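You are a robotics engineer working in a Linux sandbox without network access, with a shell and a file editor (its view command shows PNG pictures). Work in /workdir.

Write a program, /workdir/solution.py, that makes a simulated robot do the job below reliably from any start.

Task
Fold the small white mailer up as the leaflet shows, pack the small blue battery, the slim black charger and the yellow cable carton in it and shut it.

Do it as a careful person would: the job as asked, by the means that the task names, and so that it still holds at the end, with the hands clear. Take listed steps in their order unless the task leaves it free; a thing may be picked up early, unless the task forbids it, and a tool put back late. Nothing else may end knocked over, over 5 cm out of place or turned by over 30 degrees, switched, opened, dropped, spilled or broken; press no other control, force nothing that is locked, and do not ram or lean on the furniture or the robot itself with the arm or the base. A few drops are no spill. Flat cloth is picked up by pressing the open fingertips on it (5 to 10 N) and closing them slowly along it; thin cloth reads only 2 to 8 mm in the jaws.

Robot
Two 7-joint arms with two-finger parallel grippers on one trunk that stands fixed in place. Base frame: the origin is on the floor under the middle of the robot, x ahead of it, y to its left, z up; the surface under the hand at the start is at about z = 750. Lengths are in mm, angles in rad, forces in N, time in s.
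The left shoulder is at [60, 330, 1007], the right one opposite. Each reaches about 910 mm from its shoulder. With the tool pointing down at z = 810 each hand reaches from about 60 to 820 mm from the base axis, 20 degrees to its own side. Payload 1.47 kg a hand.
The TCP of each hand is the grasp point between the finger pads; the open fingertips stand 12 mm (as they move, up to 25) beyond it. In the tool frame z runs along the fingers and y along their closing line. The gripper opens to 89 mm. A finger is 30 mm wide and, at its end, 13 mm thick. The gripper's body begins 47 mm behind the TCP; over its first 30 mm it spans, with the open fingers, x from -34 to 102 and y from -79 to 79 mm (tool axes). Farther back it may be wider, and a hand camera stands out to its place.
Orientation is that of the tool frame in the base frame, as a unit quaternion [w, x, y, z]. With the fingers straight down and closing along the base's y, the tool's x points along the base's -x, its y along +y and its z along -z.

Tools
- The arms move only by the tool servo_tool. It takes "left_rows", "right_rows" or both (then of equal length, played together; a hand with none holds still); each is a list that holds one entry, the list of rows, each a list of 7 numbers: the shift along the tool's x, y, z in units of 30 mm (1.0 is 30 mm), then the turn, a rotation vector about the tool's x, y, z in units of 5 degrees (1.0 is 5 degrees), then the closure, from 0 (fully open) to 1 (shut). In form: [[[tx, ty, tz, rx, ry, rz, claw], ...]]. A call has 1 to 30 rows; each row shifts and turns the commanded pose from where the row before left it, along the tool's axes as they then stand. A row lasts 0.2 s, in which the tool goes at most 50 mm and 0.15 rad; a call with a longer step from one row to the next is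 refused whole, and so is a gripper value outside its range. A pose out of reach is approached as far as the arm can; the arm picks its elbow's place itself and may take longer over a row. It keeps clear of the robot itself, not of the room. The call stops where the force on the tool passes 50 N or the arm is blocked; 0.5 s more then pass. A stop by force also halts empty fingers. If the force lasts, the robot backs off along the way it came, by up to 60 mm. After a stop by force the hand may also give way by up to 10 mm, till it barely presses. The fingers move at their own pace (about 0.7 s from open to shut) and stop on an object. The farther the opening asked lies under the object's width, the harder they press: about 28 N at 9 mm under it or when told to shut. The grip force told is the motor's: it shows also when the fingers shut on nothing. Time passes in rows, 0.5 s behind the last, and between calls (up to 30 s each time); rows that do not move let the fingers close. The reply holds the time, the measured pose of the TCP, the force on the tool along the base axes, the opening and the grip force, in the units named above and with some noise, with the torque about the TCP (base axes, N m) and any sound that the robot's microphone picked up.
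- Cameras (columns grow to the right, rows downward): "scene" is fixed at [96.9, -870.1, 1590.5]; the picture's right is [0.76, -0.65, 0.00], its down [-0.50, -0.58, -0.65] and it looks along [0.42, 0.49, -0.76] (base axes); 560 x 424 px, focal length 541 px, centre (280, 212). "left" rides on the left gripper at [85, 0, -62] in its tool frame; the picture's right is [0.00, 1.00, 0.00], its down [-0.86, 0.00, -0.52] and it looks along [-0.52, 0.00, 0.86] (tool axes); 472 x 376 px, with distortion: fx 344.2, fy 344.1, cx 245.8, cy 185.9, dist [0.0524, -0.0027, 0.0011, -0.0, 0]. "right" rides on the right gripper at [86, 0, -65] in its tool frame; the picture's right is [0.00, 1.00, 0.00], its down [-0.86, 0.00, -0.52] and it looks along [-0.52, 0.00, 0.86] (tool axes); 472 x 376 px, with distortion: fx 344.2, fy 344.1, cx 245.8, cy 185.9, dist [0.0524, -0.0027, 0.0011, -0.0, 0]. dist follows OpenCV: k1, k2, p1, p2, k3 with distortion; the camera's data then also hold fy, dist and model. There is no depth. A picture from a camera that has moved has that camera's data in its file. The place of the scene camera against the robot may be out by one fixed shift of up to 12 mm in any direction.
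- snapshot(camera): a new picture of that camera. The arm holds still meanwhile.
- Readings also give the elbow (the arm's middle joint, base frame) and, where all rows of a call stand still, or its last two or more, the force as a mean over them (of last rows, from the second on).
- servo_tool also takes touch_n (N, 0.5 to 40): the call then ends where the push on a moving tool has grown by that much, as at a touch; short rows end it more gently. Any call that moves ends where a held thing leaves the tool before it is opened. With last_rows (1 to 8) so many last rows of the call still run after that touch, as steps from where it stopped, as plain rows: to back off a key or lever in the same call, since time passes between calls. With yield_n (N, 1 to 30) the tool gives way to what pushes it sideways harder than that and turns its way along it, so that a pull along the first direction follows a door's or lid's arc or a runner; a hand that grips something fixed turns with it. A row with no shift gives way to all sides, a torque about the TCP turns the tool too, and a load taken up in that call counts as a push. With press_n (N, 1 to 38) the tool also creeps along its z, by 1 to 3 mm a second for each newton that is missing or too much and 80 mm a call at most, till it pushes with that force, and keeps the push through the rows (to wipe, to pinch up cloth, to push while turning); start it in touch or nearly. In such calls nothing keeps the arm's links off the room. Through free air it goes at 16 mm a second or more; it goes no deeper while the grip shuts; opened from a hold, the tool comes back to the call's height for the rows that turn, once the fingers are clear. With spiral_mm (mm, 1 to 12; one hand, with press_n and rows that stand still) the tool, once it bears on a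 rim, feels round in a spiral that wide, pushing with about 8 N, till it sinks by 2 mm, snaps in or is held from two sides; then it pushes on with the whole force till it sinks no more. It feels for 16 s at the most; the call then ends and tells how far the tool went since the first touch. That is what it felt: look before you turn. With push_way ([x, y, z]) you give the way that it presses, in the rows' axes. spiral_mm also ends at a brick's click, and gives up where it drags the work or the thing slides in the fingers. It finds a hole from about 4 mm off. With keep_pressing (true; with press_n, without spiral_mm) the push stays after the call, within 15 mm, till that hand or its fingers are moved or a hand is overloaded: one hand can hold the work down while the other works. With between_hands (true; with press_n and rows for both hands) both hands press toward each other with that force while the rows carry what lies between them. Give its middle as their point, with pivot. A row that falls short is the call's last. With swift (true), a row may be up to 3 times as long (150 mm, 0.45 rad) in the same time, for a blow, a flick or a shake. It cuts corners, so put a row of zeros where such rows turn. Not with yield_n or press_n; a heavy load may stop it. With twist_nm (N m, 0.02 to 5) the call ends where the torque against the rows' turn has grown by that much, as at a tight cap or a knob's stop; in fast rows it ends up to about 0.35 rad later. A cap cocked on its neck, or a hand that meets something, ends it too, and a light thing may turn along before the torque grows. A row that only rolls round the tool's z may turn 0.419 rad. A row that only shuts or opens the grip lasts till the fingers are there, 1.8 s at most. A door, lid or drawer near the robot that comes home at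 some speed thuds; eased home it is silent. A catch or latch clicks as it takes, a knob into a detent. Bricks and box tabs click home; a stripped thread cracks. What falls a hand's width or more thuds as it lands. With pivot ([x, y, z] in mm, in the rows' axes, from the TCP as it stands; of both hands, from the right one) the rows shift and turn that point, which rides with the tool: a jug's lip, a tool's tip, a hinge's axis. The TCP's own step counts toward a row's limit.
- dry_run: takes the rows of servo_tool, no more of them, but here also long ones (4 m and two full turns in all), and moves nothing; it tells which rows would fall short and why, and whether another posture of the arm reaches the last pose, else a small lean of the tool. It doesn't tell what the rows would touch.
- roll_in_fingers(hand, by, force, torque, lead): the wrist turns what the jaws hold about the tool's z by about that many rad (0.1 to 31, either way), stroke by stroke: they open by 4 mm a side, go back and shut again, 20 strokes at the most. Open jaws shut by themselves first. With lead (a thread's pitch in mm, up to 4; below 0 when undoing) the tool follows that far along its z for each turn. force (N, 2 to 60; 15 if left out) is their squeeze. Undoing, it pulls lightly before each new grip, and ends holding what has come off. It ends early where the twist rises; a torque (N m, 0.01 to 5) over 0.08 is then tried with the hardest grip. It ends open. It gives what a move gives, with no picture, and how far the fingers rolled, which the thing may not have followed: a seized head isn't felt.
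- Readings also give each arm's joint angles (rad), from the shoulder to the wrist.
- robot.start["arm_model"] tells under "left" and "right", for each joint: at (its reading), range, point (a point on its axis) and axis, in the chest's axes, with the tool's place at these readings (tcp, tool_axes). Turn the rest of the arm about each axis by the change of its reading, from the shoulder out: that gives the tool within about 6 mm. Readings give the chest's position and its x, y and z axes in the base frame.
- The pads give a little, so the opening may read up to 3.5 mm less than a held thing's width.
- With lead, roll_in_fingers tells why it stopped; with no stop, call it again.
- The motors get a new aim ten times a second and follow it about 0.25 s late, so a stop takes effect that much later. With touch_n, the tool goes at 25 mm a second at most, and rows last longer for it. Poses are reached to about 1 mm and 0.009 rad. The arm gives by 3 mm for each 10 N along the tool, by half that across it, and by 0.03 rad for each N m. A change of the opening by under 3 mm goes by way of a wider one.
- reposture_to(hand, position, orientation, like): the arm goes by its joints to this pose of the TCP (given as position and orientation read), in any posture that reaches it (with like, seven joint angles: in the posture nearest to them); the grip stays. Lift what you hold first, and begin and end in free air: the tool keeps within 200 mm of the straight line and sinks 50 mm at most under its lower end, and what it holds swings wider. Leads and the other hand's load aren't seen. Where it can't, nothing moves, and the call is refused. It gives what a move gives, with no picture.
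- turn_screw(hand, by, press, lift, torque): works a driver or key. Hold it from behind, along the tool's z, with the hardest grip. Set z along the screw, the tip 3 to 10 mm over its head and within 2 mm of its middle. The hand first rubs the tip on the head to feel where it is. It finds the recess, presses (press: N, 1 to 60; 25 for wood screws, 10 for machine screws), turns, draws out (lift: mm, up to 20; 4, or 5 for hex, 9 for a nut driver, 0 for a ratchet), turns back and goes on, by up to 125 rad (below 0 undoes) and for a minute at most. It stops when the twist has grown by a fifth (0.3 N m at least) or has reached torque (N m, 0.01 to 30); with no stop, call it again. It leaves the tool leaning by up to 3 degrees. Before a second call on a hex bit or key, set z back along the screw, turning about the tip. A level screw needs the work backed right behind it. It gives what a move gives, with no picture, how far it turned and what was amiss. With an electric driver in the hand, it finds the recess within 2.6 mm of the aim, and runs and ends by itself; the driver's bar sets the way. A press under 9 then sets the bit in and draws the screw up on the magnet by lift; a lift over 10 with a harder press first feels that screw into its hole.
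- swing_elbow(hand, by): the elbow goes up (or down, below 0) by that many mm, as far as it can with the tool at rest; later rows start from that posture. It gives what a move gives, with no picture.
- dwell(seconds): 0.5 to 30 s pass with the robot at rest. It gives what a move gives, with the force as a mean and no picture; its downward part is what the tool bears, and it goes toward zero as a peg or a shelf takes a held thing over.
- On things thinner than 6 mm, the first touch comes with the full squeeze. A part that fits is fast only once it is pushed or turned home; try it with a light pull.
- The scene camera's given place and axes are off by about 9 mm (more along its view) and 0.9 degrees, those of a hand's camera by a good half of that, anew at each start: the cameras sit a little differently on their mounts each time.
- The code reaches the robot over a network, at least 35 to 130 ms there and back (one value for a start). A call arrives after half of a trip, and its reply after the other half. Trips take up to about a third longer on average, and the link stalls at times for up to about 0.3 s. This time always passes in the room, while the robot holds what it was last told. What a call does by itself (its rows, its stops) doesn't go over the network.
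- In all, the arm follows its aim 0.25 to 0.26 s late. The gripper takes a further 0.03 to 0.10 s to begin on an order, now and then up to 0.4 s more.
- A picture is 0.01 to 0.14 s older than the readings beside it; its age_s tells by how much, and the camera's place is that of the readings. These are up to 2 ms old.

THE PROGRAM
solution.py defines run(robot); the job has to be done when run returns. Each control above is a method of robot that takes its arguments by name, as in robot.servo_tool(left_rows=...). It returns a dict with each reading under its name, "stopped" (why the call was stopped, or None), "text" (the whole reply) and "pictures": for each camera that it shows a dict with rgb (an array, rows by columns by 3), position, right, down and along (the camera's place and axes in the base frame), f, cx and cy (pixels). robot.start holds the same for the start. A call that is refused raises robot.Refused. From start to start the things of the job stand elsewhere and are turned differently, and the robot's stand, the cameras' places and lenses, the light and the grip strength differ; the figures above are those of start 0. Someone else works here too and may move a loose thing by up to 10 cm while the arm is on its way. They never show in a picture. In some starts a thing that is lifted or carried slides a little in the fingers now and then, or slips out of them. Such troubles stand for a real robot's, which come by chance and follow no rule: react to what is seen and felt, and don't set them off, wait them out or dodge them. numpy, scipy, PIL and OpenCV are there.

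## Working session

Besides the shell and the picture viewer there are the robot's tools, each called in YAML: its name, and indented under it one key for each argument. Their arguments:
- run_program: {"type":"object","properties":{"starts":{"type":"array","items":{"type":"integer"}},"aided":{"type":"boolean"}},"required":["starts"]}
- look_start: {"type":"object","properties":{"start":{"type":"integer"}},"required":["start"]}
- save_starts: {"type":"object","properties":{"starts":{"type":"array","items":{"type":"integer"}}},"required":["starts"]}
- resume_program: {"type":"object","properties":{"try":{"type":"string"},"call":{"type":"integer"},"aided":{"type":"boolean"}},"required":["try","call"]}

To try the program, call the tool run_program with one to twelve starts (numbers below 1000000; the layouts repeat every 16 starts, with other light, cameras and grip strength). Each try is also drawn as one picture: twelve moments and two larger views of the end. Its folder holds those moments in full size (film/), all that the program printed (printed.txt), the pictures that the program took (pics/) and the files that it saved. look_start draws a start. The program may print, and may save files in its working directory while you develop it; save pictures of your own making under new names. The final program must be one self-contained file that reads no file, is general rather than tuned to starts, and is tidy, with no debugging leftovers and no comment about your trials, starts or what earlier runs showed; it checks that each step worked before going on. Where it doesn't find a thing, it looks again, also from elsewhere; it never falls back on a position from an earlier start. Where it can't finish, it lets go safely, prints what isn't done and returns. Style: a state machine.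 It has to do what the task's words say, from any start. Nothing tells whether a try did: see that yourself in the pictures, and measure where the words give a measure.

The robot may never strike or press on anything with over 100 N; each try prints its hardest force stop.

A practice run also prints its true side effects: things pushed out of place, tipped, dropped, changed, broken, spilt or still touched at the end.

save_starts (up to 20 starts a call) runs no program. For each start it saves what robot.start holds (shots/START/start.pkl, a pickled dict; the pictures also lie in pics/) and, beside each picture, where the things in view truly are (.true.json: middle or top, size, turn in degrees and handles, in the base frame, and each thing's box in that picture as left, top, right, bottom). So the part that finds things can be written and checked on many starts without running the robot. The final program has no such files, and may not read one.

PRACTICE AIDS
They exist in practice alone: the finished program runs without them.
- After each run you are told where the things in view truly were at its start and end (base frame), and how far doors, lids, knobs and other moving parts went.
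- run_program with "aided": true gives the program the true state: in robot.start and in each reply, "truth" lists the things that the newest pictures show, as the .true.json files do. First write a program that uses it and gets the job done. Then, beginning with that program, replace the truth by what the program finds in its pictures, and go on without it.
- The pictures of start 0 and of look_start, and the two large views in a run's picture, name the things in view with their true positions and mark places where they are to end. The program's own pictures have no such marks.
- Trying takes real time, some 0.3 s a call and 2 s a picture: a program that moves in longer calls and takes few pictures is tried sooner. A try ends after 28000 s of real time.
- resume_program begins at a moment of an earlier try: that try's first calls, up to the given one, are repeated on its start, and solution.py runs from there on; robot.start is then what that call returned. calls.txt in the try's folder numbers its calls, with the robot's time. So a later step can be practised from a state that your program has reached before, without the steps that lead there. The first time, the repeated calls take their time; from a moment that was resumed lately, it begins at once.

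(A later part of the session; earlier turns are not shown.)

```bash
cd /workdir; cat dev/lib1.py; echo -----; echo ----; cat dev/mock.py; cat dev/geo.py
```

```text
import re, math, time, pickle, sys
from collections import namedtuple
import numpy as np
import cv2
from scipy.spatial.transform import Rotation

X, Y, Z = np.eye(3)
HANDS = ('left', 'right')
SIDE = {'left': -1, 'right': 1}
OTHER = {'left': 'right', 'right': 'left'}
SHOULDER = {'left': np.array([60., 330.]), 'right': np.array([60., -330.])}
_log = open('log.txt', 'w')
def log(*a): print(*a, file=_log, flush=True)
def vec(*a): return np.array(a, float)
def unit(v): return np.asarray(v, float) / np.linalg.norm(v)
def sind(a): return math.sin(math.radians(a))
def cosd(a): return math.cos(math.radians(a))
def wrap(a): return (a + 180) % 360 - 180
def heading(v): return math.degrees(math.atan2(v[1], v[0]))
def flat(azimuth): return vec(cosd(azimuth), sind(azimuth), 0)
def expm(rotvec): return cv2.Rodrigues(np.asarray(rotvec, float))[0]
def logm(R): return Rotation.from_matrix(R).as_rotvec()
def rot(axis, deg): return expm(unit(axis) * math.radians(deg))
def tip_length(claw):
    return float(np.interp(claw, np.linspace(0, 1, 9), [12.1, 16.4, 19.6, 22.0, 23.8, 24.9, 25.4, 25.2, 24.4]))
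def claw_for(width): return 1 - width / 88.9
def upright(azimuth):
    x = flat(azimuth)
    return np.column_stack([x, np.cross(-Z, x), -Z])
def grip(camera, lean_to=0., lean=0.):
    return rot(flat(lean_to + 90), lean) @ upright(camera)
def swing_twist(R):
    axis = np.cross(-Z, R[:, 2]); n = np.linalg.norm(axis)
    swing = axis / n * math.atan2(n, -R[2, 2]) if n > 1e-9 else np.zeros(3)
    return swing, heading(expm(-swing) @ R[:, 0])

Way = namedtuple('Way', 'p R claw rows')
def tip_at(point, R, claw=1., off=(0, 0, 0), rows=1):
    return Way(vec(*point) - R @ (vec(*off) + tip_length(claw) * Z), R, claw, rows)
def mirrored(w, side):
    if side > 0: return w
    M = np.diag([-1., 1, 1])
    return w._replace(p=M @ w.p, R=M @ w.R @ np.diag([1., -1, 1]))

class Arm:
    """Foresees the joint angles: the arm follows the tool with the least joint motion."""
    def __init__(s, model, chest):
        s.m = {k: np.array(v, float) for k, v in model.items()}; s.chest = vec(*chest)
    def forward(s, q):
        R, t, axes, points = np.eye(3), s.chest, [], []
        for a, c, turn in zip(s.m['axis'], s.m['point'], q - s.m['at']):
            axes.append(R @ a); points.append(R @ c + t)
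            S = expm(a * turn); t = t + R @ (c - S @ c); R = R @ S
        return R @ s.m['tcp'] + t, R @ s.m['tool_axes'].T, np.array(axes), np.array(points)
    def follow(s, q, p, R):
        for _ in range(2):
            at, S, axes, points = s.forward(q)
            J = np.r_[np.cross(axes, at - points).T / 300, axes.T]
            q = q + J.T @ np.linalg.solve(J @ J.T + 1e-4 * np.eye(6), np.r_[(p - at) / 300, logm(R @ S.T)])
        return q
    def raised(s, q):
        """The same tool pose with the elbow at the top of its circle."""
        p, R, _, points = s.forward(q)
        for _ in range(25):
            at, S, axes, points = s.forward(q)
            free = np.linalg.svd(np.r_[np.cross(axes, at - points).T / 300, axes.T])[2][-1]
            rise = np.cross(axes[:3], points[3] - points[:3])[:, 2] @ free[:3]
            if abs(rise) < 1.5: break
            q = s.follow(q + free * np.clip(rise / 100, -0.15, 0.15), p, R)
        return q
    def elbow(s, q): return s.forward(q)[3][3]
    def slack(s, q):
        """How far the elbow lies under the top of its circle."""
        points = s.forward(q)[3]; axis = unit(points[5] - points[0]); d = points[3] - points[0]; d -= axis * (d @ axis)
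        return np.linalg.norm(d) * math.sqrt(1 - axis[2] ** 2) - d[2]

ELBOW_OUT = {'left': 405, 'right': 470}
class Bot:
    def __init__(s, robot):
        global BOT; BOT = s
        s.r = robot; s.last = robot.start; s.card = {}; s.tag = ''; s.mock = type(robot).__name__ == 'Fake'
        s.claw = {h: min(1., max(0., claw_for(robot.start[h+'_width']))) for h in HANDS}
        for h in HANDS:
            if robot.start[h+'_gripper_force'] > 10: s.claw[h] = 1.
        s.n = 0; s.o = vec(0, 0, 0); s.F = np.eye(3); s.truth = {}
        s.arm = {h: Arm(robot.start['arm_model'][h], robot.start['chest position']) for h in HANDS}
        s.cmd = {h: s.wpose(h) for h in HANDS}; s.note(robot.start)
        for h in HANDS:
            if np.linalg.norm(s.force(h)) > 4: s.cmd[h] = (s.cmd[h][0] - s.give(h) @ s.force(h), s.cmd[h][1])
    def note(s, r):
        for t in r.get('truth', []): s.truth[t['name']] = t
    def wpose(s, h):
        w, x, y, z = s.last[h+'_orientation']
        return vec(*s.last[h+'_position']), Rotation.from_quat([x, y, z, w]).as_matrix()
    def loc(s, p, R): return s.F.T @ (p - s.o), s.F.T @ R
    def pose(s, h): return s.loc(*s.wpose(h))
    def aim(s, h): return Way(*s.loc(*s.cmd[h]), s.claw[h], 1)
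    def tip(s, h):
        p, R = s.pose(h); return p + R[:, 2] * tip_length(claw_for(s.last[h+'_width']))
    def force(s, h): return s.F.T @ vec(*s.last.get(h+'_mean force', s.last[h+'_ft_force']))
    def give(s, h):
        """The arm's compliance in mm/N, which depends on how far it reaches out."""
        out = s.cmd[h][0][:2] - SHOULDER[h]; k = 450 / np.linalg.norm(out); A = s.F.T @ rot(Z, heading(out))
        K = np.array([[1.72, 0, -0.95 * k ** 0.6], [0, 1.17 * k ** 0.9, 0], [-0.95 * k ** 0.6, 0, 2.11 * k]])
        return A @ np.linalg.inv(K) @ A.T
    def joints(s, h): return vec(*s.last[h + '_joint angles'])
    def plan(s, h, ways, step, turn):
        p, R = s.cmd[h]; claw = s.claw[h]; poses = []; q = s.joints(h)
        swing, az = swing_twist(R)
        for w in ways:
            p1, R1 = s.o + s.F @ w.p, s.F @ w.R
            swing1, az1 = swing_twist(R1); near = wrap(az1 - az)
            claw = claw if w.claw is None else w.claw
            for roll in (near, near - math.copysign(360, near)):
                turned = lambda t: expm(swing + t * (swing1 - swing)) @ upright(az + t * roll)
                angle = 8 * max(np.linalg.norm(logm(turned(t).T @ turned(t + 1 / 8))) for t in (0, 3 / 8, 7 / 8))
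                n = max(w.rows, math.ceil(np.linalg.norm(p1 - p) / step - 1e-6), math.ceil(angle / turn))
                part = [(p + t * (p1 - p), turned(t), claw) for t in np.arange(1, n + 1) / n]
                q1 = q
                for pose in part: q1 = s.arm[h].follow(q1, *pose[:2])
                if abs(near) < 25 or abs(s.arm[h].raised(q1)[6]) < math.pi: break
            poses += part; p, swing, az, q = p1, swing1, az + roll, q1
        return poses
    def tucked(s, h, poses):
        """How many of the poses the arm passes before its elbow would swing out."""
        q = s.joints(h); arm = s.arm[h]; before = -SIDE[h] * arm.elbow(q)[1]
        for i, (p, R, _) in enumerate(poses):
            q = arm.follow(q, p, R); out = -SIDE[h] * arm.elbow(q)[1]
            if out > max(ELBOW_OUT[h], before + 1) and arm.slack(q) > 2: return i
        return len(poses)
    def go(s, ways, step=40., turn=0.12, **kw):
        todo = {h: s.plan(h, w, step, turn) for h, w in ways.items() if w}
        n = max(map(len, todo.values()))
        for ps in todo.values(): ps += [ps[-1]] * (n - len(ps))
        while n:
            count = min(n, 30); i = 0
            for h, ps in todo.items():
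                if s.tucked(h, ps[:count]) < count and s.arm[h].slack(s.joints(h)) > 1:
                    s.last = s.r.swing_elbow(hand=h, by=200); s.n += 1; log('   swing', h, np.round(s.last[h + '_elbow']))
                count = min(count, max(2, s.tucked(h, ps[:count])))
            plan = {h: ps[:count] for h, ps in todo.items()}; todo = {h: ps[count:] for h, ps in todo.items()}; n -= count
            rows = {}; dist = {}
            for h, ps in plan.items():
                p, R = s.cmd[h]; out = []; dist[h] = 0
                for p1, R1, claw in ps[i:i+30]:
                    out.append([round(float(x), 5) for x in (*(R.T @ (p1 - p) / 30), *(np.degrees(logm(R.T @ R1)) / 5), claw)])
                    dist[h] += np.linalg.norm(p1 - p); p, R = p1, R1
                rows[h + '_rows'] = [out]; s.claw[h] = claw; s.cmd[h] = (p, R)
            s.last = s.r.servo_tool(**rows, **kw); s.n += 1; s.note(s.last)
            odd = [l for l in s.last['text'].split('\n') if l.split(':')[0].replace('left_','').replace('right_','') not in ('clock','position','orientation','ft_force','torque','width','gripper_force','joint angles','elbow','chest position','chest axes','mean force','still pressing with') and 'stops so far' not in l and 'allow a turn' not in l and 'as much as was asked' not in l]
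            if odd: log('   ODD', s.n, [o.replace('approached as far as the arm can', '')[:170] for o in odd], [np.round(s.last[h+'_joint angles'], 1).tolist() for h in HANDS] if 'reach' in str(odd) else '')
            if s.last['left_elbow'][1] > 415: log('   ELBOW', s.last['left_elbow'])
            if getattr(s, 'verbose', 0): s.say('.', list(plan))
            bad = s.last['stopped'] or any('out of reach' in l for l in odd)
            if bad and 'held thing' in str(s.last['stopped']):
                done = int(re.search(r'row (\d+)', s.last['text']).group(1)) - 1; s.say('slip')
                for h in HANDS:
                    todo[h] = plan[h][done:] + todo[h] if h in plan else [(*s.cmd[h], s.claw[h])] * (count - done + n); s.cmd[h] = s.wpose(h)
                n += count - done; continue
            for h in HANDS if bad else plan:
                p, R = s.wpose(h); q, S = s.cmd[h]
                if bad or 'press_n' in kw or 'yield_n' in kw: s.cmd[h] = (p, R)
                elif np.linalg.norm(s.last[h+'_ft_force']) < 2.5:
                    g = min(0.7, 0.1 + dist[h] / 150)
                    s.cmd[h] = (q + g * (p - q), expm(0.5 * logm(R @ S.T)) @ S)
            if bad and 'touch_n' not in kw: raise RuntimeError('stopped')
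            if bad: return False
        return True
    def fast(s, ways): return s.go(ways, step=80., turn=0.33, swift=True)
    def shifted(s, h, d=(0, 0, 0), claw=None, rows=1):
        w = s.aim(h); return Way(w.p + vec(*d), w.R, claw, rows)
    def by(s, h, d=(0, 0, 0), claw=None, rows=1, **kw): return s.go({h: [s.shifted(h, d, claw, rows)]}, **kw)
    def way(s, h, d): return [float(x) for x in s.aim(h).R.T @ unit(d)]
    def press(s, h, n, d=-Z, rows=3, keep=True):
        return s.by(h, rows=rows, press_n=n, keep_pressing=keep, push_way=s.way(h, d))
    def snap(s, cam):
        r = s.r.snapshot(camera=cam); s.n += 1; s.note(r); s.shot = r
        return r
    def say(s, tag, hs=HANDS):
        if s.mock: s.r.rec[-1]['tag'] = tag
        L = s.last; f = lambda a: '(' + ' '.join('%.1f' % x for x in a) + ')'
        log(f'[{s.n}] {tag} t={L["clock"]}', *[f'{h[0]}: {f(s.tip(h))} F{f(s.force(h))} w{L[h+"_width"]}' for h in hs], s.angles(L))
    def angles(s, r):
        o = ' '.join(f"{''.join(w[0] for w in t['name'][19:].split())}={t['now']:.0f}" for t in r.get('truth', []) if 'now' in t and 'mailer' in t['name'] and abs(t['now']) > 0.6)
        for t in r.get('truth', []):
            if t['name'] == 'small white mailer': o += f" M={np.round(s.F.T @ (vec(*t['centre']) - s.o))} y{t['yaw']:.0f} t{t['tilt']}"
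        return o
    def expect(s, name, lo, hi):
        for t in s.last.get('truth', []):
            if 'now' in t and ''.join(w[0] for w in t['name'][19:].split()) == name and not lo <= t['now'] <= hi: raise RuntimeError(f'{name} is {t["now"]}')
    def frame(s, x, y, yaw=-90): s.o = vec(x, y, 750.); s.F = rot(Z, yaw)
    def true_frame(s):
        t = s.truth['small white mailer']; s.o = vec(*t['centre'][:2], 750.); s.F = rot(Z, t['yaw'])
    def dry(s, ways, step=40., turn=0.12):
        plan = {h: s.plan(h, w, step, turn) for h, w in ways.items() if w}
        n = max(map(len, plan.values())); rows = {}
        for h, ps in plan.items():
            ps += [ps[-1]] * (n - len(ps)); p, R = s.cmd[h]; out = []
            for p1, R1, claw in ps:
                out.append([round(float(x), 5) for x in (*(R.T @ (p1 - p) / 30), *(np.degrees(logm(R.T @ R1)) / 5), claw)]); p, R = p1, R1
            rows[h + '_rows'] = [out]
        return s.r.dry_run(**rows), plan
-----
< truncated lines 221-231 >
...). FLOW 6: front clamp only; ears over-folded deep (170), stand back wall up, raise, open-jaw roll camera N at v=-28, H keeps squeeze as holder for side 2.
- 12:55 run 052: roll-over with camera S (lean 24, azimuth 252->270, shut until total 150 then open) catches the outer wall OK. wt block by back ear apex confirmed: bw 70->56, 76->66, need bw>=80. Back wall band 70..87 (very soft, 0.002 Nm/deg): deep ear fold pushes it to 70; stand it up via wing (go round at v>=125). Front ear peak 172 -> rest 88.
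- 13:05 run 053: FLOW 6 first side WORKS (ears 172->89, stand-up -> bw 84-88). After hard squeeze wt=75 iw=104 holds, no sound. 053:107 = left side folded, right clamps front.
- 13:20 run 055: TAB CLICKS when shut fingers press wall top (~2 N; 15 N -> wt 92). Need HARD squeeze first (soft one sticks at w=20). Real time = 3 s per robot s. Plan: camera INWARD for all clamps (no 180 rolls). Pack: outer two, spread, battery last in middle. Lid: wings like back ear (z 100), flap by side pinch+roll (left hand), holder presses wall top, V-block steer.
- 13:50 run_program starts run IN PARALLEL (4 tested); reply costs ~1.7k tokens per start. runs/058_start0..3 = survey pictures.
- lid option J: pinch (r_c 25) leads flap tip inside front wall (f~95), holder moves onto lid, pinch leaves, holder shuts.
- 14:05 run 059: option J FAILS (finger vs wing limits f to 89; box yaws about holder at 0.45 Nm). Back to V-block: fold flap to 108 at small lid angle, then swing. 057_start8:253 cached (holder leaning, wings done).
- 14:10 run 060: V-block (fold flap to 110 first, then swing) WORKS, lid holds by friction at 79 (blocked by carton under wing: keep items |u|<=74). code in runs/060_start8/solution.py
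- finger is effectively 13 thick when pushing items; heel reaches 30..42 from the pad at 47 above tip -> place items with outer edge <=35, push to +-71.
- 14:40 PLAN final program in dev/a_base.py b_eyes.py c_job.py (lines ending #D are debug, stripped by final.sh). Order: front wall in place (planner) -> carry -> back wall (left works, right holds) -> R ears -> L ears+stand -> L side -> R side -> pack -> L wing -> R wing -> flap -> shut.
----
"""kinematic replay of solution.py: clearances per call. usage: mock.py [start] [first call shown]"""
import sys,os,pickle,importlib.util; sys.path.insert(0,'/workdir/dev')
import numpy as np, geo
from geo import *
os.makedirs('/tmp/mock',exist_ok=True); os.chdir('/tmp/mock')
sp=importlib.util.spec_from_file_location('sol','/workdir/solution.py'); sol=importlib.util.module_from_spec(sp); sp.loader.exec_module(sol)
HS=('left','right')
class Fake:
    mock=True
    class Refused(Exception): pass
    def __init__(s,n):
        s.start=pickle.load(open(f'/workdir/shots/{n}/start.pkl','rb')); s.rec=[]; s.t=0
        s.start['truth']=[dict(name='small white mailer',centre=[484,35,751],yaw=-90,tilt=0)]+[dict(name=n,centre=c,yaw=y,size=z) for n,c,y,z in (('small blue battery',[651,280,759],-34,[55,71,19]),('slim black charger',[575,-246,758],107,[36,56,16]),('yellow cable carton',[587,-321,758],-111,[40,75,16]))]
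        s.P={h:(V(*s.start[h+'_position']),Rot.from_quat(np.roll(s.start[h+'_orientation'],-1)).as_matrix(),0.) for h in HS}
        s.q={h:np.array(s.start[h+'_joint angles']) for h in HS}; s.arm={h:sol.Arm(s.start['arm_model'][h],s.start['chest position']) for h in HS}
    def reply(s):
        r=dict(text='',stopped=None,clock=round(s.t,1),pictures={})
        for h in HS:
            p,R,c=s.P[h]; r.update({h+'_position':p,h+'_orientation':np.roll(Rot.from_matrix(R).as_quat(),1),h+'_width':88.9*(1-c),h+'_ft_force':[0,0,0],h+'_torque':[0,0,0],h+'_gripper_force':0,h+'_joint angles':s.q[h],h+'_elbow':s.arm[h].elbow(s.q[h])})
        return r
    def snapshot(s,camera): return s.reply()
    def swing_elbow(s,hand,by):
        a=s.arm[hand]; q=s.q[hand]; s.t+=1.3
        for i in range(200):
            at,S,ax,pt=a.forward(q); J=np.r_[np.cross(ax,at-pt).T/300,ax.T]; nl=np.linalg.svd(J)[2][-1]*.02
            q1=max((q+nl,q-nl),key=lambda x:a.elbow(x)[2]); q1=a.follow(q1,*s.P[hand][:2])
            if a.elbow(q1)[2]<=a.elbow(q)[2]: break
            q=q1
        s.q[hand]=q; return s.reply()
    def dwell(s,seconds): return s.reply()
    def servo_tool(s,left_rows=None,right_rows=None,**kw):
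        b=sol.BOT; rows=dict(left=left_rows,right=right_rows); n=len((left_rows or right_rows)[0]); seq=[]
        for i in range(n):
            info={}; hit=False
            for h in HS:
                if not rows[h]: continue
                w=rows[h][0][i]; p,R,c=s.P[h]
                lim=3 if kw.get('swift') else 1
                assert 30*np.linalg.norm(w[:3])<=50*lim and np.radians(5*np.linalg.norm(w[3:6]))<=.15*lim,('row too long',w)
                s.P[h]=(p+R@V(*w[:3])*30,R@Rot.from_rotvec(np.radians(V(*w[3:6])*5)).as_matrix(),w[6])
                q=s.arm[h].follow(s.q[h],*s.P[h][:2]); e=np.linalg.norm(s.arm[h].forward(q)[0]-s.P[h][0]); s.q[h]=q; info[h]=(q.copy(),e)
                if 'touch_n' in kw: hit|=bool(near(b.loc(*s.P[h][:2])+(w[6],),b.card,0))
            seq.append((dict(s.P),info))
            if hit: break
        s.t+=.2*len(seq)+.6
        s.rec.append(dict(seq=seq,o=b.o.copy(),F=b.F.copy(),card=dict(b.card),tag=b.tag,t=s.t)); return s.reply()
def report(f,first=0,lim=5):
    for k,c in enumerate(f.rec):
        if k+1<first: continue
        nx=f.rec[min(k+1,len(f.rec)-1)]; hh=999; worst={}; j7={}; err=0; n=len(c['seq']); j4=9; lim_=set(); ey=0
        for i,(P,info) in enumerate(c['seq']):
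            t=(i+1)/n; ang={a:c['card'].get(a,0)*(1-t)+nx['card'].get(a,0)*t for a in {*c['card'],*nx['card']}}
            L={h:(c['F'].T@(P[h][0]-c['o']),c['F'].T@P[h][1],P[h][2]) for h in HS}
            if np.linalg.norm(L['left'][0]-L['right'][0])<330: hh=min(hh,handhand(L['left'],L['right']))
            for h in HS:
                if h not in info and ang==c['card']: continue
                for d,a,g in near(L[h],ang,lim):
                    if P[h][2]>.99 and g[:3] in ('pad','bac','hee','lin') and a in ('fw','base','table','lfe','lbe','rfe','rbe'): continue
                    key=h[0]+':'+a+'/'+g.rstrip('0123456789+-'); worst[key]=min(worst.get(key,99),d)
            for h,(q,e) in info.items():
                j7[h[0]]=max(j7.get(h[0],0),round(np.degrees(q[6])),key=abs); err=max(err,e); j4=min(j4,q[3]); rg=f.arm[h].m['range']; lim_.update({h[0]+str(i+1) for i in range(6) if not rg[i,0]+.1<q[i]<rg[i,1]-.1}); ey=max(ey,f.arm[h].elbow(q)[1])
        print(k+1,c['tag'],'t%.0f'%c['t'],'hh%.0f'%hh if hh<60 else '',*['%sj7=%d'%x for x in j7.items() if abs(x[1])>140],'REACH%.0f'%err if err>2 else '','LIM%s'%lim_ if lim_ else '','EY%.0f'%ey if ey>410 else '',*['%sj56=%d,%d'%(h[0],*np.degrees(q[4:6])) for h,(q,e) in info.items() if q[5]<.25],*['%s%.0f'%x for x in sorted(worst.items(),key=lambda x:x[1])[:6]])
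def pics(f,calls,az=-60,el=25):
    ims=[]
    for k in calls:
        c=f.rec[k-1]; P=c['seq'][-1][0]; nx=f.rec[min(k,len(f.rec)-1)]
        ims.append(draw(nx['card'],[(c['F'].T@(P[h][0]-c['o']),c['F'].T@P[h][1],P[h][2]) for h in HS],az,el)); cv2.putText(ims[-1],str(k),(5,20),0,.7,(255,255,0),2)
    save('a',ims,min(4,len(ims)))
if __name__=='__main__':
    f=Fake(8); sol.run(f)
    for k in eval(os.environ.get('Q','[]')): [print(k,{h:np.degrees(q).round().astype(int).tolist() for h,(q,e) in info.items()}) for P,info in f.rec[k-1]['seq']]
    report(f,int(sys.argv[1]) if len(sys.argv)>1 else 0)
    if len(sys.argv)>2: pics(f,eval(sys.argv[2]),*map(float,sys.argv[3:]))
import numpy as np, cv2, pickle, math
from scipy.spatial.transform import Rotation as Rot
X,Y,Z=np.eye(3)
def V(*a): return np.array(a,float)
def unit(v): v=np.asarray(v,float); return v/np.linalg.norm(v)
def rot(axis,deg): return Rot.from_rotvec(unit(axis)*math.radians(deg)).as_matrix()
def sind(a): return math.sin(math.radians(a))
def cosd(a): return math.cos(math.radians(a))
def tipz(claw): return float(np.interp(claw,[0,.125,.25,.375,.5,.625,.75,.875,1],[12.1,16.4,19.6,22.0,23.8,24.9,25.4,25.2,24.4]))
def hold(cam,lean_to=0,lean=0):
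    """camera azimuth cam (deg from +u, ccw), hand leaning by lean towards azimuth lean_to"""
    x=V(cosd(cam),sind(cam),0); R=np.column_stack([x,np.cross(-Z,x),-Z])
    return rot(V(-sind(lean_to),cosd(lean_to),0),lean)@R
def at(point,R,claw=1.,off=(0,0,0)): return (V(*point)-R@(V(*off)+V(0,0,tipz(claw))),R,claw)
H=1.4
def panels():
    P={}
    P['base']=(None,None,None,[(-88.2,-51.6),(88.2,-51.6),(88.2,51.6),(-88.2,51.6)])
    P['fw']=('base',(0,-51.6),-X,[(-84.7,-51.6),(84.7,-51.6),(84.7,-114.4),(10.5,-114.4),(7,-106.5),(0,-104),(-7,-106.5),(-10.5,-114.4),(-84.7,-114.4)])
    P['bw']=('base',(0,51.6),X,[(-84.7,51.6),(84.7,51.6),(84.7,114.4),(-84.7,114.4)])
    P['l']=('bw',(0,114.4),X,[(-77.3,114.4),(77.3,114.4),(77.3,214),(-77.3,214)])
    P['tf']=('l',(0,214),X,[(-72,214),(72,214),(72,250),(69,260),(62,266.5),(52,269),(-52,269),(-62,266.5),(-69,260),(-72,250)])
    for s,n in((1,'r'),(-1,'l')):
        m=lambda pts:[(s*a,b) for a,b in pts]
        P[n+'ow']=('base',(s*88.2,0),-s*Y,m([(88.2,-52),(151.3,-52),(151.3,52),(88.2,52)]))
        P[n+'wt']=(n+'ow',(s*151.3,0),-s*Y,m([(151.3,-48.5),(158.1,-48.5),(158.1,48.5),(151.3,48.5)]))
        P[n+'iw']=(n+'wt',(s*158.1,0),-s*Y,m([(158.1,-48.2),(217.7,-45.3),(217.7,-9),(221,-9),(221,9),(217.7,9),(217.7,45.3),(158.1,48.2)]))
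        ear=[(84.7,54.3),(130,54.3),(132.5,57),(132.5,95.5),(107.5,110.3),(84.7,111.3)]
        P[n+'fe']=('fw',(s*84.7,0),-s*Y,m([(a,-b) for a,b in ear]))
        P[n+'be']=('bw',(s*84.7,0),-s*Y,m(ear))
        P[n+'lw']=('l',(s*77.3,0),-s*Y,m([(77.3,116.5),(88,118),(100,124),(112,134),(122,146),(130.5,159),(130.5,186.5),(77.3,205)]))
    return P
PAN=panels()
def frames(ang):
    T={}
    for n,(par,piv,ax,_) in PAN.items():
        if par is None: T[n]=(np.eye(3),np.zeros(3)); continue
        R0,t0=T[par]; R=rot(ax,ang.get(n,0)); c=V(*piv,H)
        T[n]=(R0@R,R0@(c-R@c)+t0)
    return T
def _samples(poly,d=4):
    p=np.array(poly,float); out=[]
    for a,b in zip(p,np.roll(p,-1,0)):
        n=max(1,int(np.linalg.norm(b-a)/2.5)); out+= [a+(b-a)*k/n for k in range(n)]
    for x in np.arange(p[:,0].min(),p[:,0].max(),d):
        for y in np.arange(p[:,1].min(),p[:,1].max(),d):
            if cv2.pointPolygonTest(p.astype('f4'),(x,y),False)>0: out.append((x,y))
    o=np.array(out); return np.c_[o,np.full(len(o),H)]
SAM={n:_samples(v[3]) for n,v in PAN.items()}
def boxes(claw):
    w=44.45*(1-claw); t=tipz(claw); B=[]
    def add(n,lo,hi,R=np.eye(3),o=np.zeros(3)):
        lo,hi=np.minimum(lo,hi),np.maximum(lo,hi); B.append((n,o+R@(lo+hi)/2,R,(hi-lo)/2))
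    for s in(1,-1):
        add('pad%+d'%s,V(-15,s*w,t-42),V(15,s*(w+8.3),t))
        add('back%+d'%s,V(-8,s*w,t-44),V(8,s*(w+13),t-8))
        add('link',V(-9,s*(w+2),t-72),V(9,s*(w+19),t-40))
        add('heel',V(-7,-8,-30),V(7,8,6),rot(X,s*38),V(0,s*(w+11),t-44))
        add('knuckle',V(-8,s*52,-92),V(8,s*80,-45))
    add('body',V(-34,-52,-150),V(34,52,-47))
    add('xbox',V(-56,-20,-135),V(-34,20,-80))
    C=np.column_stack([[0.856,0,0.517],[0,1,0],[-0.517,0,0.856]])
    add('cam',V(-16,-16,-30),V(16,16,2),C,V(85,0,-63))
    add('arm',V(-6,-8,-45),V(6,8,45),rot(Y,48),V(65,0,-112))
    add('wrist',V(-45,-45,-290),V(45,45,-150))
    return B
def sdf(P,pose):
    p,R,claw=pose[:3]; L=(P-p)@R; out={}
    for n,c,S,h in boxes(claw):
        q=np.abs((L-c)@S)-h; d=np.linalg.norm(np.maximum(q,0),axis=1)+np.minimum(q.max(1),0)
        out[n]=min(out.get(n,1e9),d.min())
    return out
_g=np.array([(a,b,c) for a in np.linspace(-1,1,7) for b in np.linspace(-1,1,7) for c in np.linspace(-1,1,7) if max(abs(a),abs(b),abs(c))>.99])
def points(pose):
    p,R,claw=pose[:3]; return {n+str(i):(c+(_g*h)@S.T)@R.T+p for i,(n,c,S,h) in enumerate(boxes(claw))}
def handhand(a,b): return min(min(sdf(np.vstack(list(points(a).values())),b).values()),min(sdf(np.vstack(list(points(b).values())),a).values()))
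def near(pose,ang,lim=12):
    T=frames(ang); out=[]
    for n,(R,t) in T.items():
        for k,d in sdf(SAM[n]@R.T+t,pose).items():
            if d-H<lim: out.append((round(d-H,1),n,k))
    for k,P in points(pose).items():
        if P[:,2].min()<lim: out.append((round(P[:,2].min(),1),'table',k))
    return sorted(out)
def show(out): return ' '.join(f'{n}/{k}:{d:.0f}' for d,n,k in out)
# ---- arm
AM=pickle.load(open('/workdir/shots/0/start.pkl','rb'))['arm_model']
def fk(h,q):
    m=AM[h]; R=np.eye(3); t=np.zeros(3); ax=[];pt=[]
    for i in range(7):
        a,c=V(*m['axis'][i]),V(*m['point'][i]); ax.append(R@a); pt.append(R@c+t+V(0,0,1007))
        S=Rot.from_rotvec(unit(a)*(q[i]-m['at'][i])).as_matrix(); t=t+R@(c-S@c); R=R@S
    return R@V(*m['tcp'])+t+V(0,0,1007),R@np.array(m['tool_axes']).T,np.array(ax),np.array(pt)
def ik(h,p,R,q0,it=80,free7=True):
    q=np.array(q0,float); rg=np.array(AM[h]['range'])
    for _ in range(it):
        a,S,ax,pt=fk(h,q); e=np.r_[(p-a)/300,Rot.from_matrix(R@S.T).as_rotvec()]
        J=np.r_[np.cross(ax,a-pt).T/300,ax.T]; Ji=J.T@np.linalg.inv(J@J.T+1e-3*np.eye(6))
        g=np.zeros(7); g[2]=-0.2*q[2]
        d=Ji@e+(np.eye(7)-np.linalg.pinv(J)@J)@g; q+=d*min(1,0.3/max(abs(d).max(),1e-9))
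        q[:6]=np.clip(q[:6],rg[:6,0],rg[:6,1])
    a,S,_,_=fk(h,q); q[6]=(q[6]+np.pi)%(2*np.pi)-np.pi
    return q,np.linalg.norm(p-a)+300*np.linalg.norm(Rot.from_matrix(R@S.T).as_rotvec())
Q0=[0.5,0,0,2.0,0,1.2,0]
def reach(h,pose,xb=450,yb=30,yaw=-90):
    F=rot(Z,yaw); return ik(h,V(xb,yb,750)+F@pose[0],F@pose[1],Q0)
def draw(ang,poses,az=-60,el=25,size=420,sc=1.1,c0=(0,0,90)):
    d=V(cosd(el)*cosd(az),cosd(el)*sind(az),sind(el)); r=unit(np.cross(Z,d)); up=np.cross(d,r)
    im=np.full((size,size,3),(150,120,70),np.uint8); zb=np.full((size,size),-1e9); yy,xx=np.mgrid[:size,:size]
    def face(P,col):
        P=P-V(*c0); q=np.c_[size/2+sc*P@r,size/2-sc*P@up]; z=P@d
        A=np.c_[q,np.ones(len(q))]; k,_,rk,_=np.linalg.lstsq(A,z,rcond=None)
        m=np.zeros((size,size),'u1'); cv2.fillPoly(m,[np.round(q).astype('i4')],1); cv2.polylines(m,[np.round(q).astype('i4')],True,2)
        zz=np.clip(k[0]*xx+k[1]*yy+k[2],z.min(),z.max()); v=(m>0)&(zz>zb-0.3); zb[v]=zz[v]
        im[v&(m==1)]=col; im[v&(m==2)]=np.array(col)*0.5
    for n,(R,t) in frames(ang).items():
        P=np.c_[np.array(PAN[n][3]),np.full(len(PAN[n][3]),H)]@R.T+t; face(P,np.full(3,190+60*abs(R[:,2]@unit((.3,-.5,.8)))))
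    for j,pose in enumerate(poses):
        p,R,claw=pose[:3]
        for n,c,S,h in boxes(claw):
            for a in range(3):
                for s in(1,-1):
                    P=np.array([np.roll([s,i,k],a) for i,k in((-1,-1),(-1,1),(1,1),(1,-1))])*h
                    face((P@S.T+c)@R.T+p,np.array([(90,120,220),(220,100,90)][j%2])*(0.6+0.13*a))
    return im
def save(n,ims,cols=4):
    ims=list(ims); ims+=[ims[0]*0]*(-len(ims)%cols)
    cv2.imwrite('/workdir/pics/'+n+'.png',np.vstack([np.hstack(ims[i:i+cols]) for i in range(0,len(ims),cols)])[:,:,::-1])
```

```bash
cd /workdir; echo ----; sed -n '/^def run/,$p' runs/055_start8/solution.py; echo ----;  sed -n '/^def run/,$p' runs/057_start8/solution.py; echo ---; sed -n '/def jaws/,/def carry/p' dev/s1_flow6.py; cat dev/vt.py; cat /tmp/t1.py; cat dev/build.sh dev/last.sh
```

```text
----
def run(robot):
    j = Job(robot); b = j.b; W, H = 'right', 'left'
    try:
        b.frame(393, -61); b.card.update(fw=90, bw=83)
        if b.mock: b.fast({W: [j.jaws(W, 0, 8)], H: [tip_at((-250, -5, 60), grip(180, 180, 25))]})
        else: b.true_frame()
        j.anchor = vec(b.tip(W)[0], -CREASE, 0); b.say('start')
        def lean(h):
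            w = j.turned(h, vec(0, -CREASE, 1.4), rot(X, 4), 2); b.go({h: [w]}); j.settle(h, 14 * Z, 1); j.anchor = vec(*b.tip(h)[:2], 0); b.say('leaned')
        lean(W)
        b.go({H: [j.own(H, tip_at((160, -70, 120), grip(175, 0, 30)))]})
        j.ears(H, True); j.raise_side(H, True); j.roll_over(H); j.let_go(H, 30, X); j.seat(H)
        b.go({H: [j.own(H, tip_at((130, -30, 150), grip(270)))]})
        j.unclamp(W); b.go({W: [j.own(W, tip_at((220, -30, 150), grip(0, 0, 10)))]})
        b.go({H: [j.own(H, tip_at((110, -50, 150), grip(340, 0, 7)))]}); b.snap(H); b.say('look')
        j.clamp(H, 15, 7, 13); lean(H); j.shift(H, (393, 40), 14)
        b.go({W: [j.own(W, tip_at((180, -70, 140), grip(175, 0, 30)))]})
        j.ears(W, True); j.raise_side(W, True); j.roll_over(W); j.let_go(W, 30, -X); j.seat(W)
        b.go({W: [j.own(W, tip_at((130, -30, 150), grip(270)))]})
        j.unclamp(H, 7); b.snap(H); b.say('end')
    except (RuntimeError, AssertionError) as e: log('ABORT', e)
----
def run(robot):
    j = Job(robot); b = j.b; R_, L_ = 'right', 'left'
    try:
        b.frame(391, 42); b.card.update(fw=86, bw=88, **{n + k: 90 for n in 'lr' for k in ('ow', 'wt', 'iw', 'fe', 'be')})
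        if b.mock: b.fast({R_: [tip_at((79, -11, 26), grip(270), claw_for(23))], L_: [j.own(L_, tip_at((49, -55, 15), rot(X, 4) @ grip(0, 0, 7)))]})
        else: b.true_frame()
        b.say('start')
        for name, c, y, z in (('small blue battery',[651,280,759],-34,[55,71,19]),('slim black charger',[575,-246,758],107,[36,56,16]),('yellow cable carton',[587,-321,758],-111,[40,75,16])):
            b.truth.setdefault(name, dict(name=name, centre=c, yaw=y, size=z))
        b.go({R_: [tip_at((90.5 - w / 2, -12, z), grip(270), claw_for(w), rows=2) for w, z in ((34, 27), (43, 27), (43, 21), (41, 9))]}); b.say('low')
        b.go({R_: [tip_at((84.8 - max(0, w - 11.4) / 2, -12, z), grip(270), claw_for(w)) for w, z in ((34, 8), (27, 8), (20, 8), (13, 9), (6, 10), (0, 11), (0, 12), (0, 12))]}); b.say('squeezed')
        if b.last['right_width'] > 12 and not b.mock: raise RuntimeError('not squeezed')
        j.let_go(R_, 30, -X); j.seat(R_)
        b.go({L_: [b.shifted(L_, b.give(L_) @ b.force(L_), 1., 2), b.shifted(L_, b.give(L_) @ b.force(L_), 0.6, 3), b.shifted(L_, (0, 0, 90), 0.6)]})
        b.go({L_: [j.own(L_, tip_at((200, -20, 200), grip(0)))]}); b.fast({L_: [j.own(L_, tip_at((200, 60, 200), grip(250)))]})
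        if not b.mock: b.true_frame()
        b.say('folded'); b.expect('rwt', 80, 100); b.expect('lwt', 80, 100)
        j.put(R_, j.pick(R_, 'slim black charger', 5), -24, 8.5, -1)
        j.put(R_, j.pick(R_, 'yellow cable carton', 5), 22, 8.5, 1)
        b.go({R_: [tip_at((200, -40, 150), grip(200))]}, turn=0.14)
        j.put(L_, j.pick(L_, 'small blue battery', 10), -2, 22.5); b.snap(L_)
        log([(t['name'], b.F.T @ (vec(*t['centre']) - b.o), t['yaw']) for t in b.truth.values() if 'mailer' not in t['name']])
        b.go({L_: [j.own(L_, tip_at((200, -40, 150), grip(200)))]}, turn=0.14)
        if not b.mock: b.true_frame()
        j.clamp(R_, tilt=5); j.shift(R_, (391, -50)); j.wing(L_); j.unclamp(R_)
        b.go({R_: [tip_at((170, -60, 130), grip(175, 0, 30))], L_: [j.own(L_, tip_at((150, -60, 130), grip(180, 0, 20)))]}, turn=0.14)
        j.clamp(L_, tilt=5); j.shift(L_, (391, 20)); j.wing(R_); j.lean_on(R_); j.unclamp(L_)
        b.go({L_: [j.own(L_, tip_at((150, -50, 170), grip(180, 0, 30)))]})
        j.flap(L_); j.shut(L_)
        b.by(R_, (30, 0, 50), rows=4); b.say('end'); b.snap(L_); b.say('end')
    except (RuntimeError, AssertionError) as e: log('ABORT', e)
---
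    def jaws(s, h, width, z, v=0., lean=0., u=50):
        return s.own(h, tip_at((u, -CREASE + v, z), grip(0, 0, lean), claw_for(width)))
    def clamp(s, h, force=15, lean=0., z=6.5):
        b = s.b; z += TIP[0] * sind(lean)
        b.go({h: [s.jaws(h, 42, 80, -8, lean), s.jaws(h, 42, z, -8, lean)] + [s.jaws(h, w, z, v, lean) for w, v in ((30, -7), (20, -6), (12, -4), (6, -1.5), (0, 0), (0, 0), (0, 0))]})
        b.card['fw'] = 90; b.say('pinched'); s.anchor = vec(b.tip(h)[0], -CREASE, 0)
        if force:
            b.by(h, -force * b.give(h) @ Z, rows=4); s.follow(h); b.say('clamped')
    def unclamp(s, h, lean=0.):
        b = s.b; z = b.tip(h)[2] + 1
        b.go({h: [s.jaws(h, 0, z, 0, lean)._replace(rows=2)] + [s.jaws(h, w, z, v, lean) for w, v in ((8, -2), (16, -5), (28, -7), (42, -8), (42, -8))] + [s.jaws(h, 42, 90, -8, lean)]})
        b.card['fw'] = 78; b.say('released')
    def park(s, h, claw=1.): return s.own(h, tip_at((230, -20, 170), grip(20), claw))
    def carry(s, worker, place):
        def jaws(u, z, lean, width, rows=1, camera=None):
            """The fingers with the edge of the inner pad at u, z."""
            R = grip(camera or np.interp(lean, (8, 24), (270, 252)), 0, lean)
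            return m(tip_at(vec(u, -12, z) - R[:, 1] * width / 2 * np.sign(-R[0, 1]), R, claw_for(width), rows=rows))
        b.go({h: [jaws(97, 99, 30, 0, 1, 175), jaws(99, 99, 12, 0, 1, 200), jaws(97, 99, 12, 0, 1, 255)]}); b.say('turned')
        b.go({h: [jaws(84, 99, 16, 0), jaws(72, 96, 21, 0), jaws(62, 89, 24, 0)] + [jaws(57, 83, 24, w) for w in (0, 12, 25, 38, 48, 48)]}); b.card[n + 'wt'] = 60; b.say('opened')
        for part, total in ((((51, 75, 23), (48, 66.5, 19)), 180), (((45, 56, 13), (43, 45, 8)), 210)):
            b.go({h: [jaws(*a, 48, 2) for a in part]}); b.card.update({n + 'wt': min(90, total - 90), n + 'iw': max(0, total - 180)}); b.say('over')
        b.go({h: [jaws(90.5 - w, z, lean, w, 2) for w, z, lean in ((40, 36, 5), (31, 29, 2), (22, 25, 0))]}); b.card[n + 'iw'] = 75; b.say('over')
        for ws in ((15, 12, 12), (9, 9), (5, 5)):
            b.go({h: [jaws(min(90 - w, 84.8 - w / 2), 24, 0, w) for w in ws]}); b.card[n + 'iw'] = 90; b.say('squeezed')
    def seat(s, h):
        b = s.b; R = b.aim(h).R; at = lambda z: tip_at((84.8 * SIDE[h], -8, z), R)
        b.go({h: [at(90)._replace(rows=2), at(70)._replace(rows=2)]}); b.say('over')
        for i in range(6):
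            b.by(h, (0, 0, -4), rows=2); b.say('press')
            if b.force(h)[2] > 16 or b.mock: break
        b.by(h, (0, 0, 50), rows=3); b.say('up')
    def let_go(s, h, width=34, side=0):
        b = s.b; w = b.aim(h); tip = b.tip(h); at = lambda width, up: tip_at(tip + side * max(0, width - 26) / 2 - up * w.R[:, 2], w.R, claw_for(width))
        b.go({h: [at(14, 1), at(26, 1), at(width, 1), at(width, 1)]}); b.say('opened')
        b.go({h: [at(width, 30), at(width, 66)]}); b.say('clear')
"""offline vision tests"""
import sys,os,glob,json,time,types; os.makedirs('/tmp/mock',exist_ok=True); os.chdir('/tmp/mock')
exec(open('/workdir/dev/a_base.py').read()+open('/workdir/dev/b_eyes.py').read())
def pic(f):
    c=json.load(open(f[:-4]+'.json')); c['rgb']=cv2.imread(f)[:,:,::-1].copy(); return c
def truth(i):
    T={}
    for f in glob.glob(f'/workdir/shots/{i%16}/pics/*.true.json'):
        t=json.load(open(f)); T.update({x['name']:x for x in (t if isinstance(t,list) else t['things'])})
    return T
def V(e,f):
    h='left' if 'left' in os.path.basename(f) else 'right'; return View(h,pic(f),e.mount[h])
def overlay(v,place=None,angles={},seen=None,boxes=(),sc=1):
    im=cv2.resize(np.ascontiguousarray(v.picture['rgb'][:,:,::-1]),None,fx=sc,fy=sc,interpolation=cv2.INTER_CUBIC); P=lambda p:np.round(((v.project(p)+.5)*sc-.5)*8).astype('i4')
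    if place:
        for o,n in folded(angles).values(): cv2.polylines(im,[P(place.world(o+n*1.4))],True,(0,0,255),1,shift=3)
    for t,pl in boxes:
        cv2.polylines(im,[P(pl.world(np.array([(x*t.width/2,y*t.length/2,t.height) for x,y in((-1,-1),(1,-1),(1,1),(-1,1))])))],True,(255,0,255),1,shift=3)
    if seen:
        for q in seen[2]: cv2.circle(im,tuple(np.round((q+.5)*sc-.5).astype(int)),1,(0,255,0),-1)
    return im
def show(ims,cols=3):
    ims=list(ims); ims+=[ims[0]*0]*(-len(ims)%cols); cv2.imwrite('/workdir/pics/a.png',np.vstack([np.hstack(ims[i:i+cols]) for i in range(0,len(ims),cols)]))
exec(open('/workdir/dev/vt.py').read())
for i in range(4):
    e=Eyes(None); fs=sorted(glob.glob(f'/workdir/runs/058_start{i}/pics/*_[lr]*.png')); vs=[V(e,f) for f in fs]; T=truth(i); t0=time.time()
    r=e.find_mailer(vs,{},calibrate=True); m=T['small white mailer']
    print(i,np.round(r[0],1),m['centre'][:2],m['yaw'],'share %.2f rms %.2f grow %.2f'%(e.share,np.std(e.last['miss'][abs(e.last['miss'])<2]),e.last['grow']),{h:np.round(x,1).tolist() for h,x in e.mount.items()},'%.1fs'%(time.time()-t0))
    print('  edge',e.table_edge(vs,0),[np.round(np.subtract(e.fit([v],r[0],{})[0],r[0]),1).tolist() for v in vs])
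    for t in (BATTERY,CHARGER,CARTON):
        t0=time.time(); s,p=e.find_thing(vs[2:4],t,(620,0),440); print('  ',t.name,round(s,2),np.round(p),T[t.name]['centre'][:2],T[t.name]['yaw']%180,'%.1fs'%(time.time()-t0))
    if i==3: e.fit(vs,r[0],{}); show([overlay(vs[k],r[0],{},e.last['seen'][k],sc=2) for k in (0,4)],2)
#!/bin/bash
cd /workdir/dev; cat "$@" > /workdir/solution.py; python3 -m py_compile /workdir/solution.py
#!/bin/bash
cd /workdir; date +%T; for d in $(ls -d runs/* | tail -${1:-1}); do echo $d; cut -c1-${2:-230} $d/log.txt; done
```

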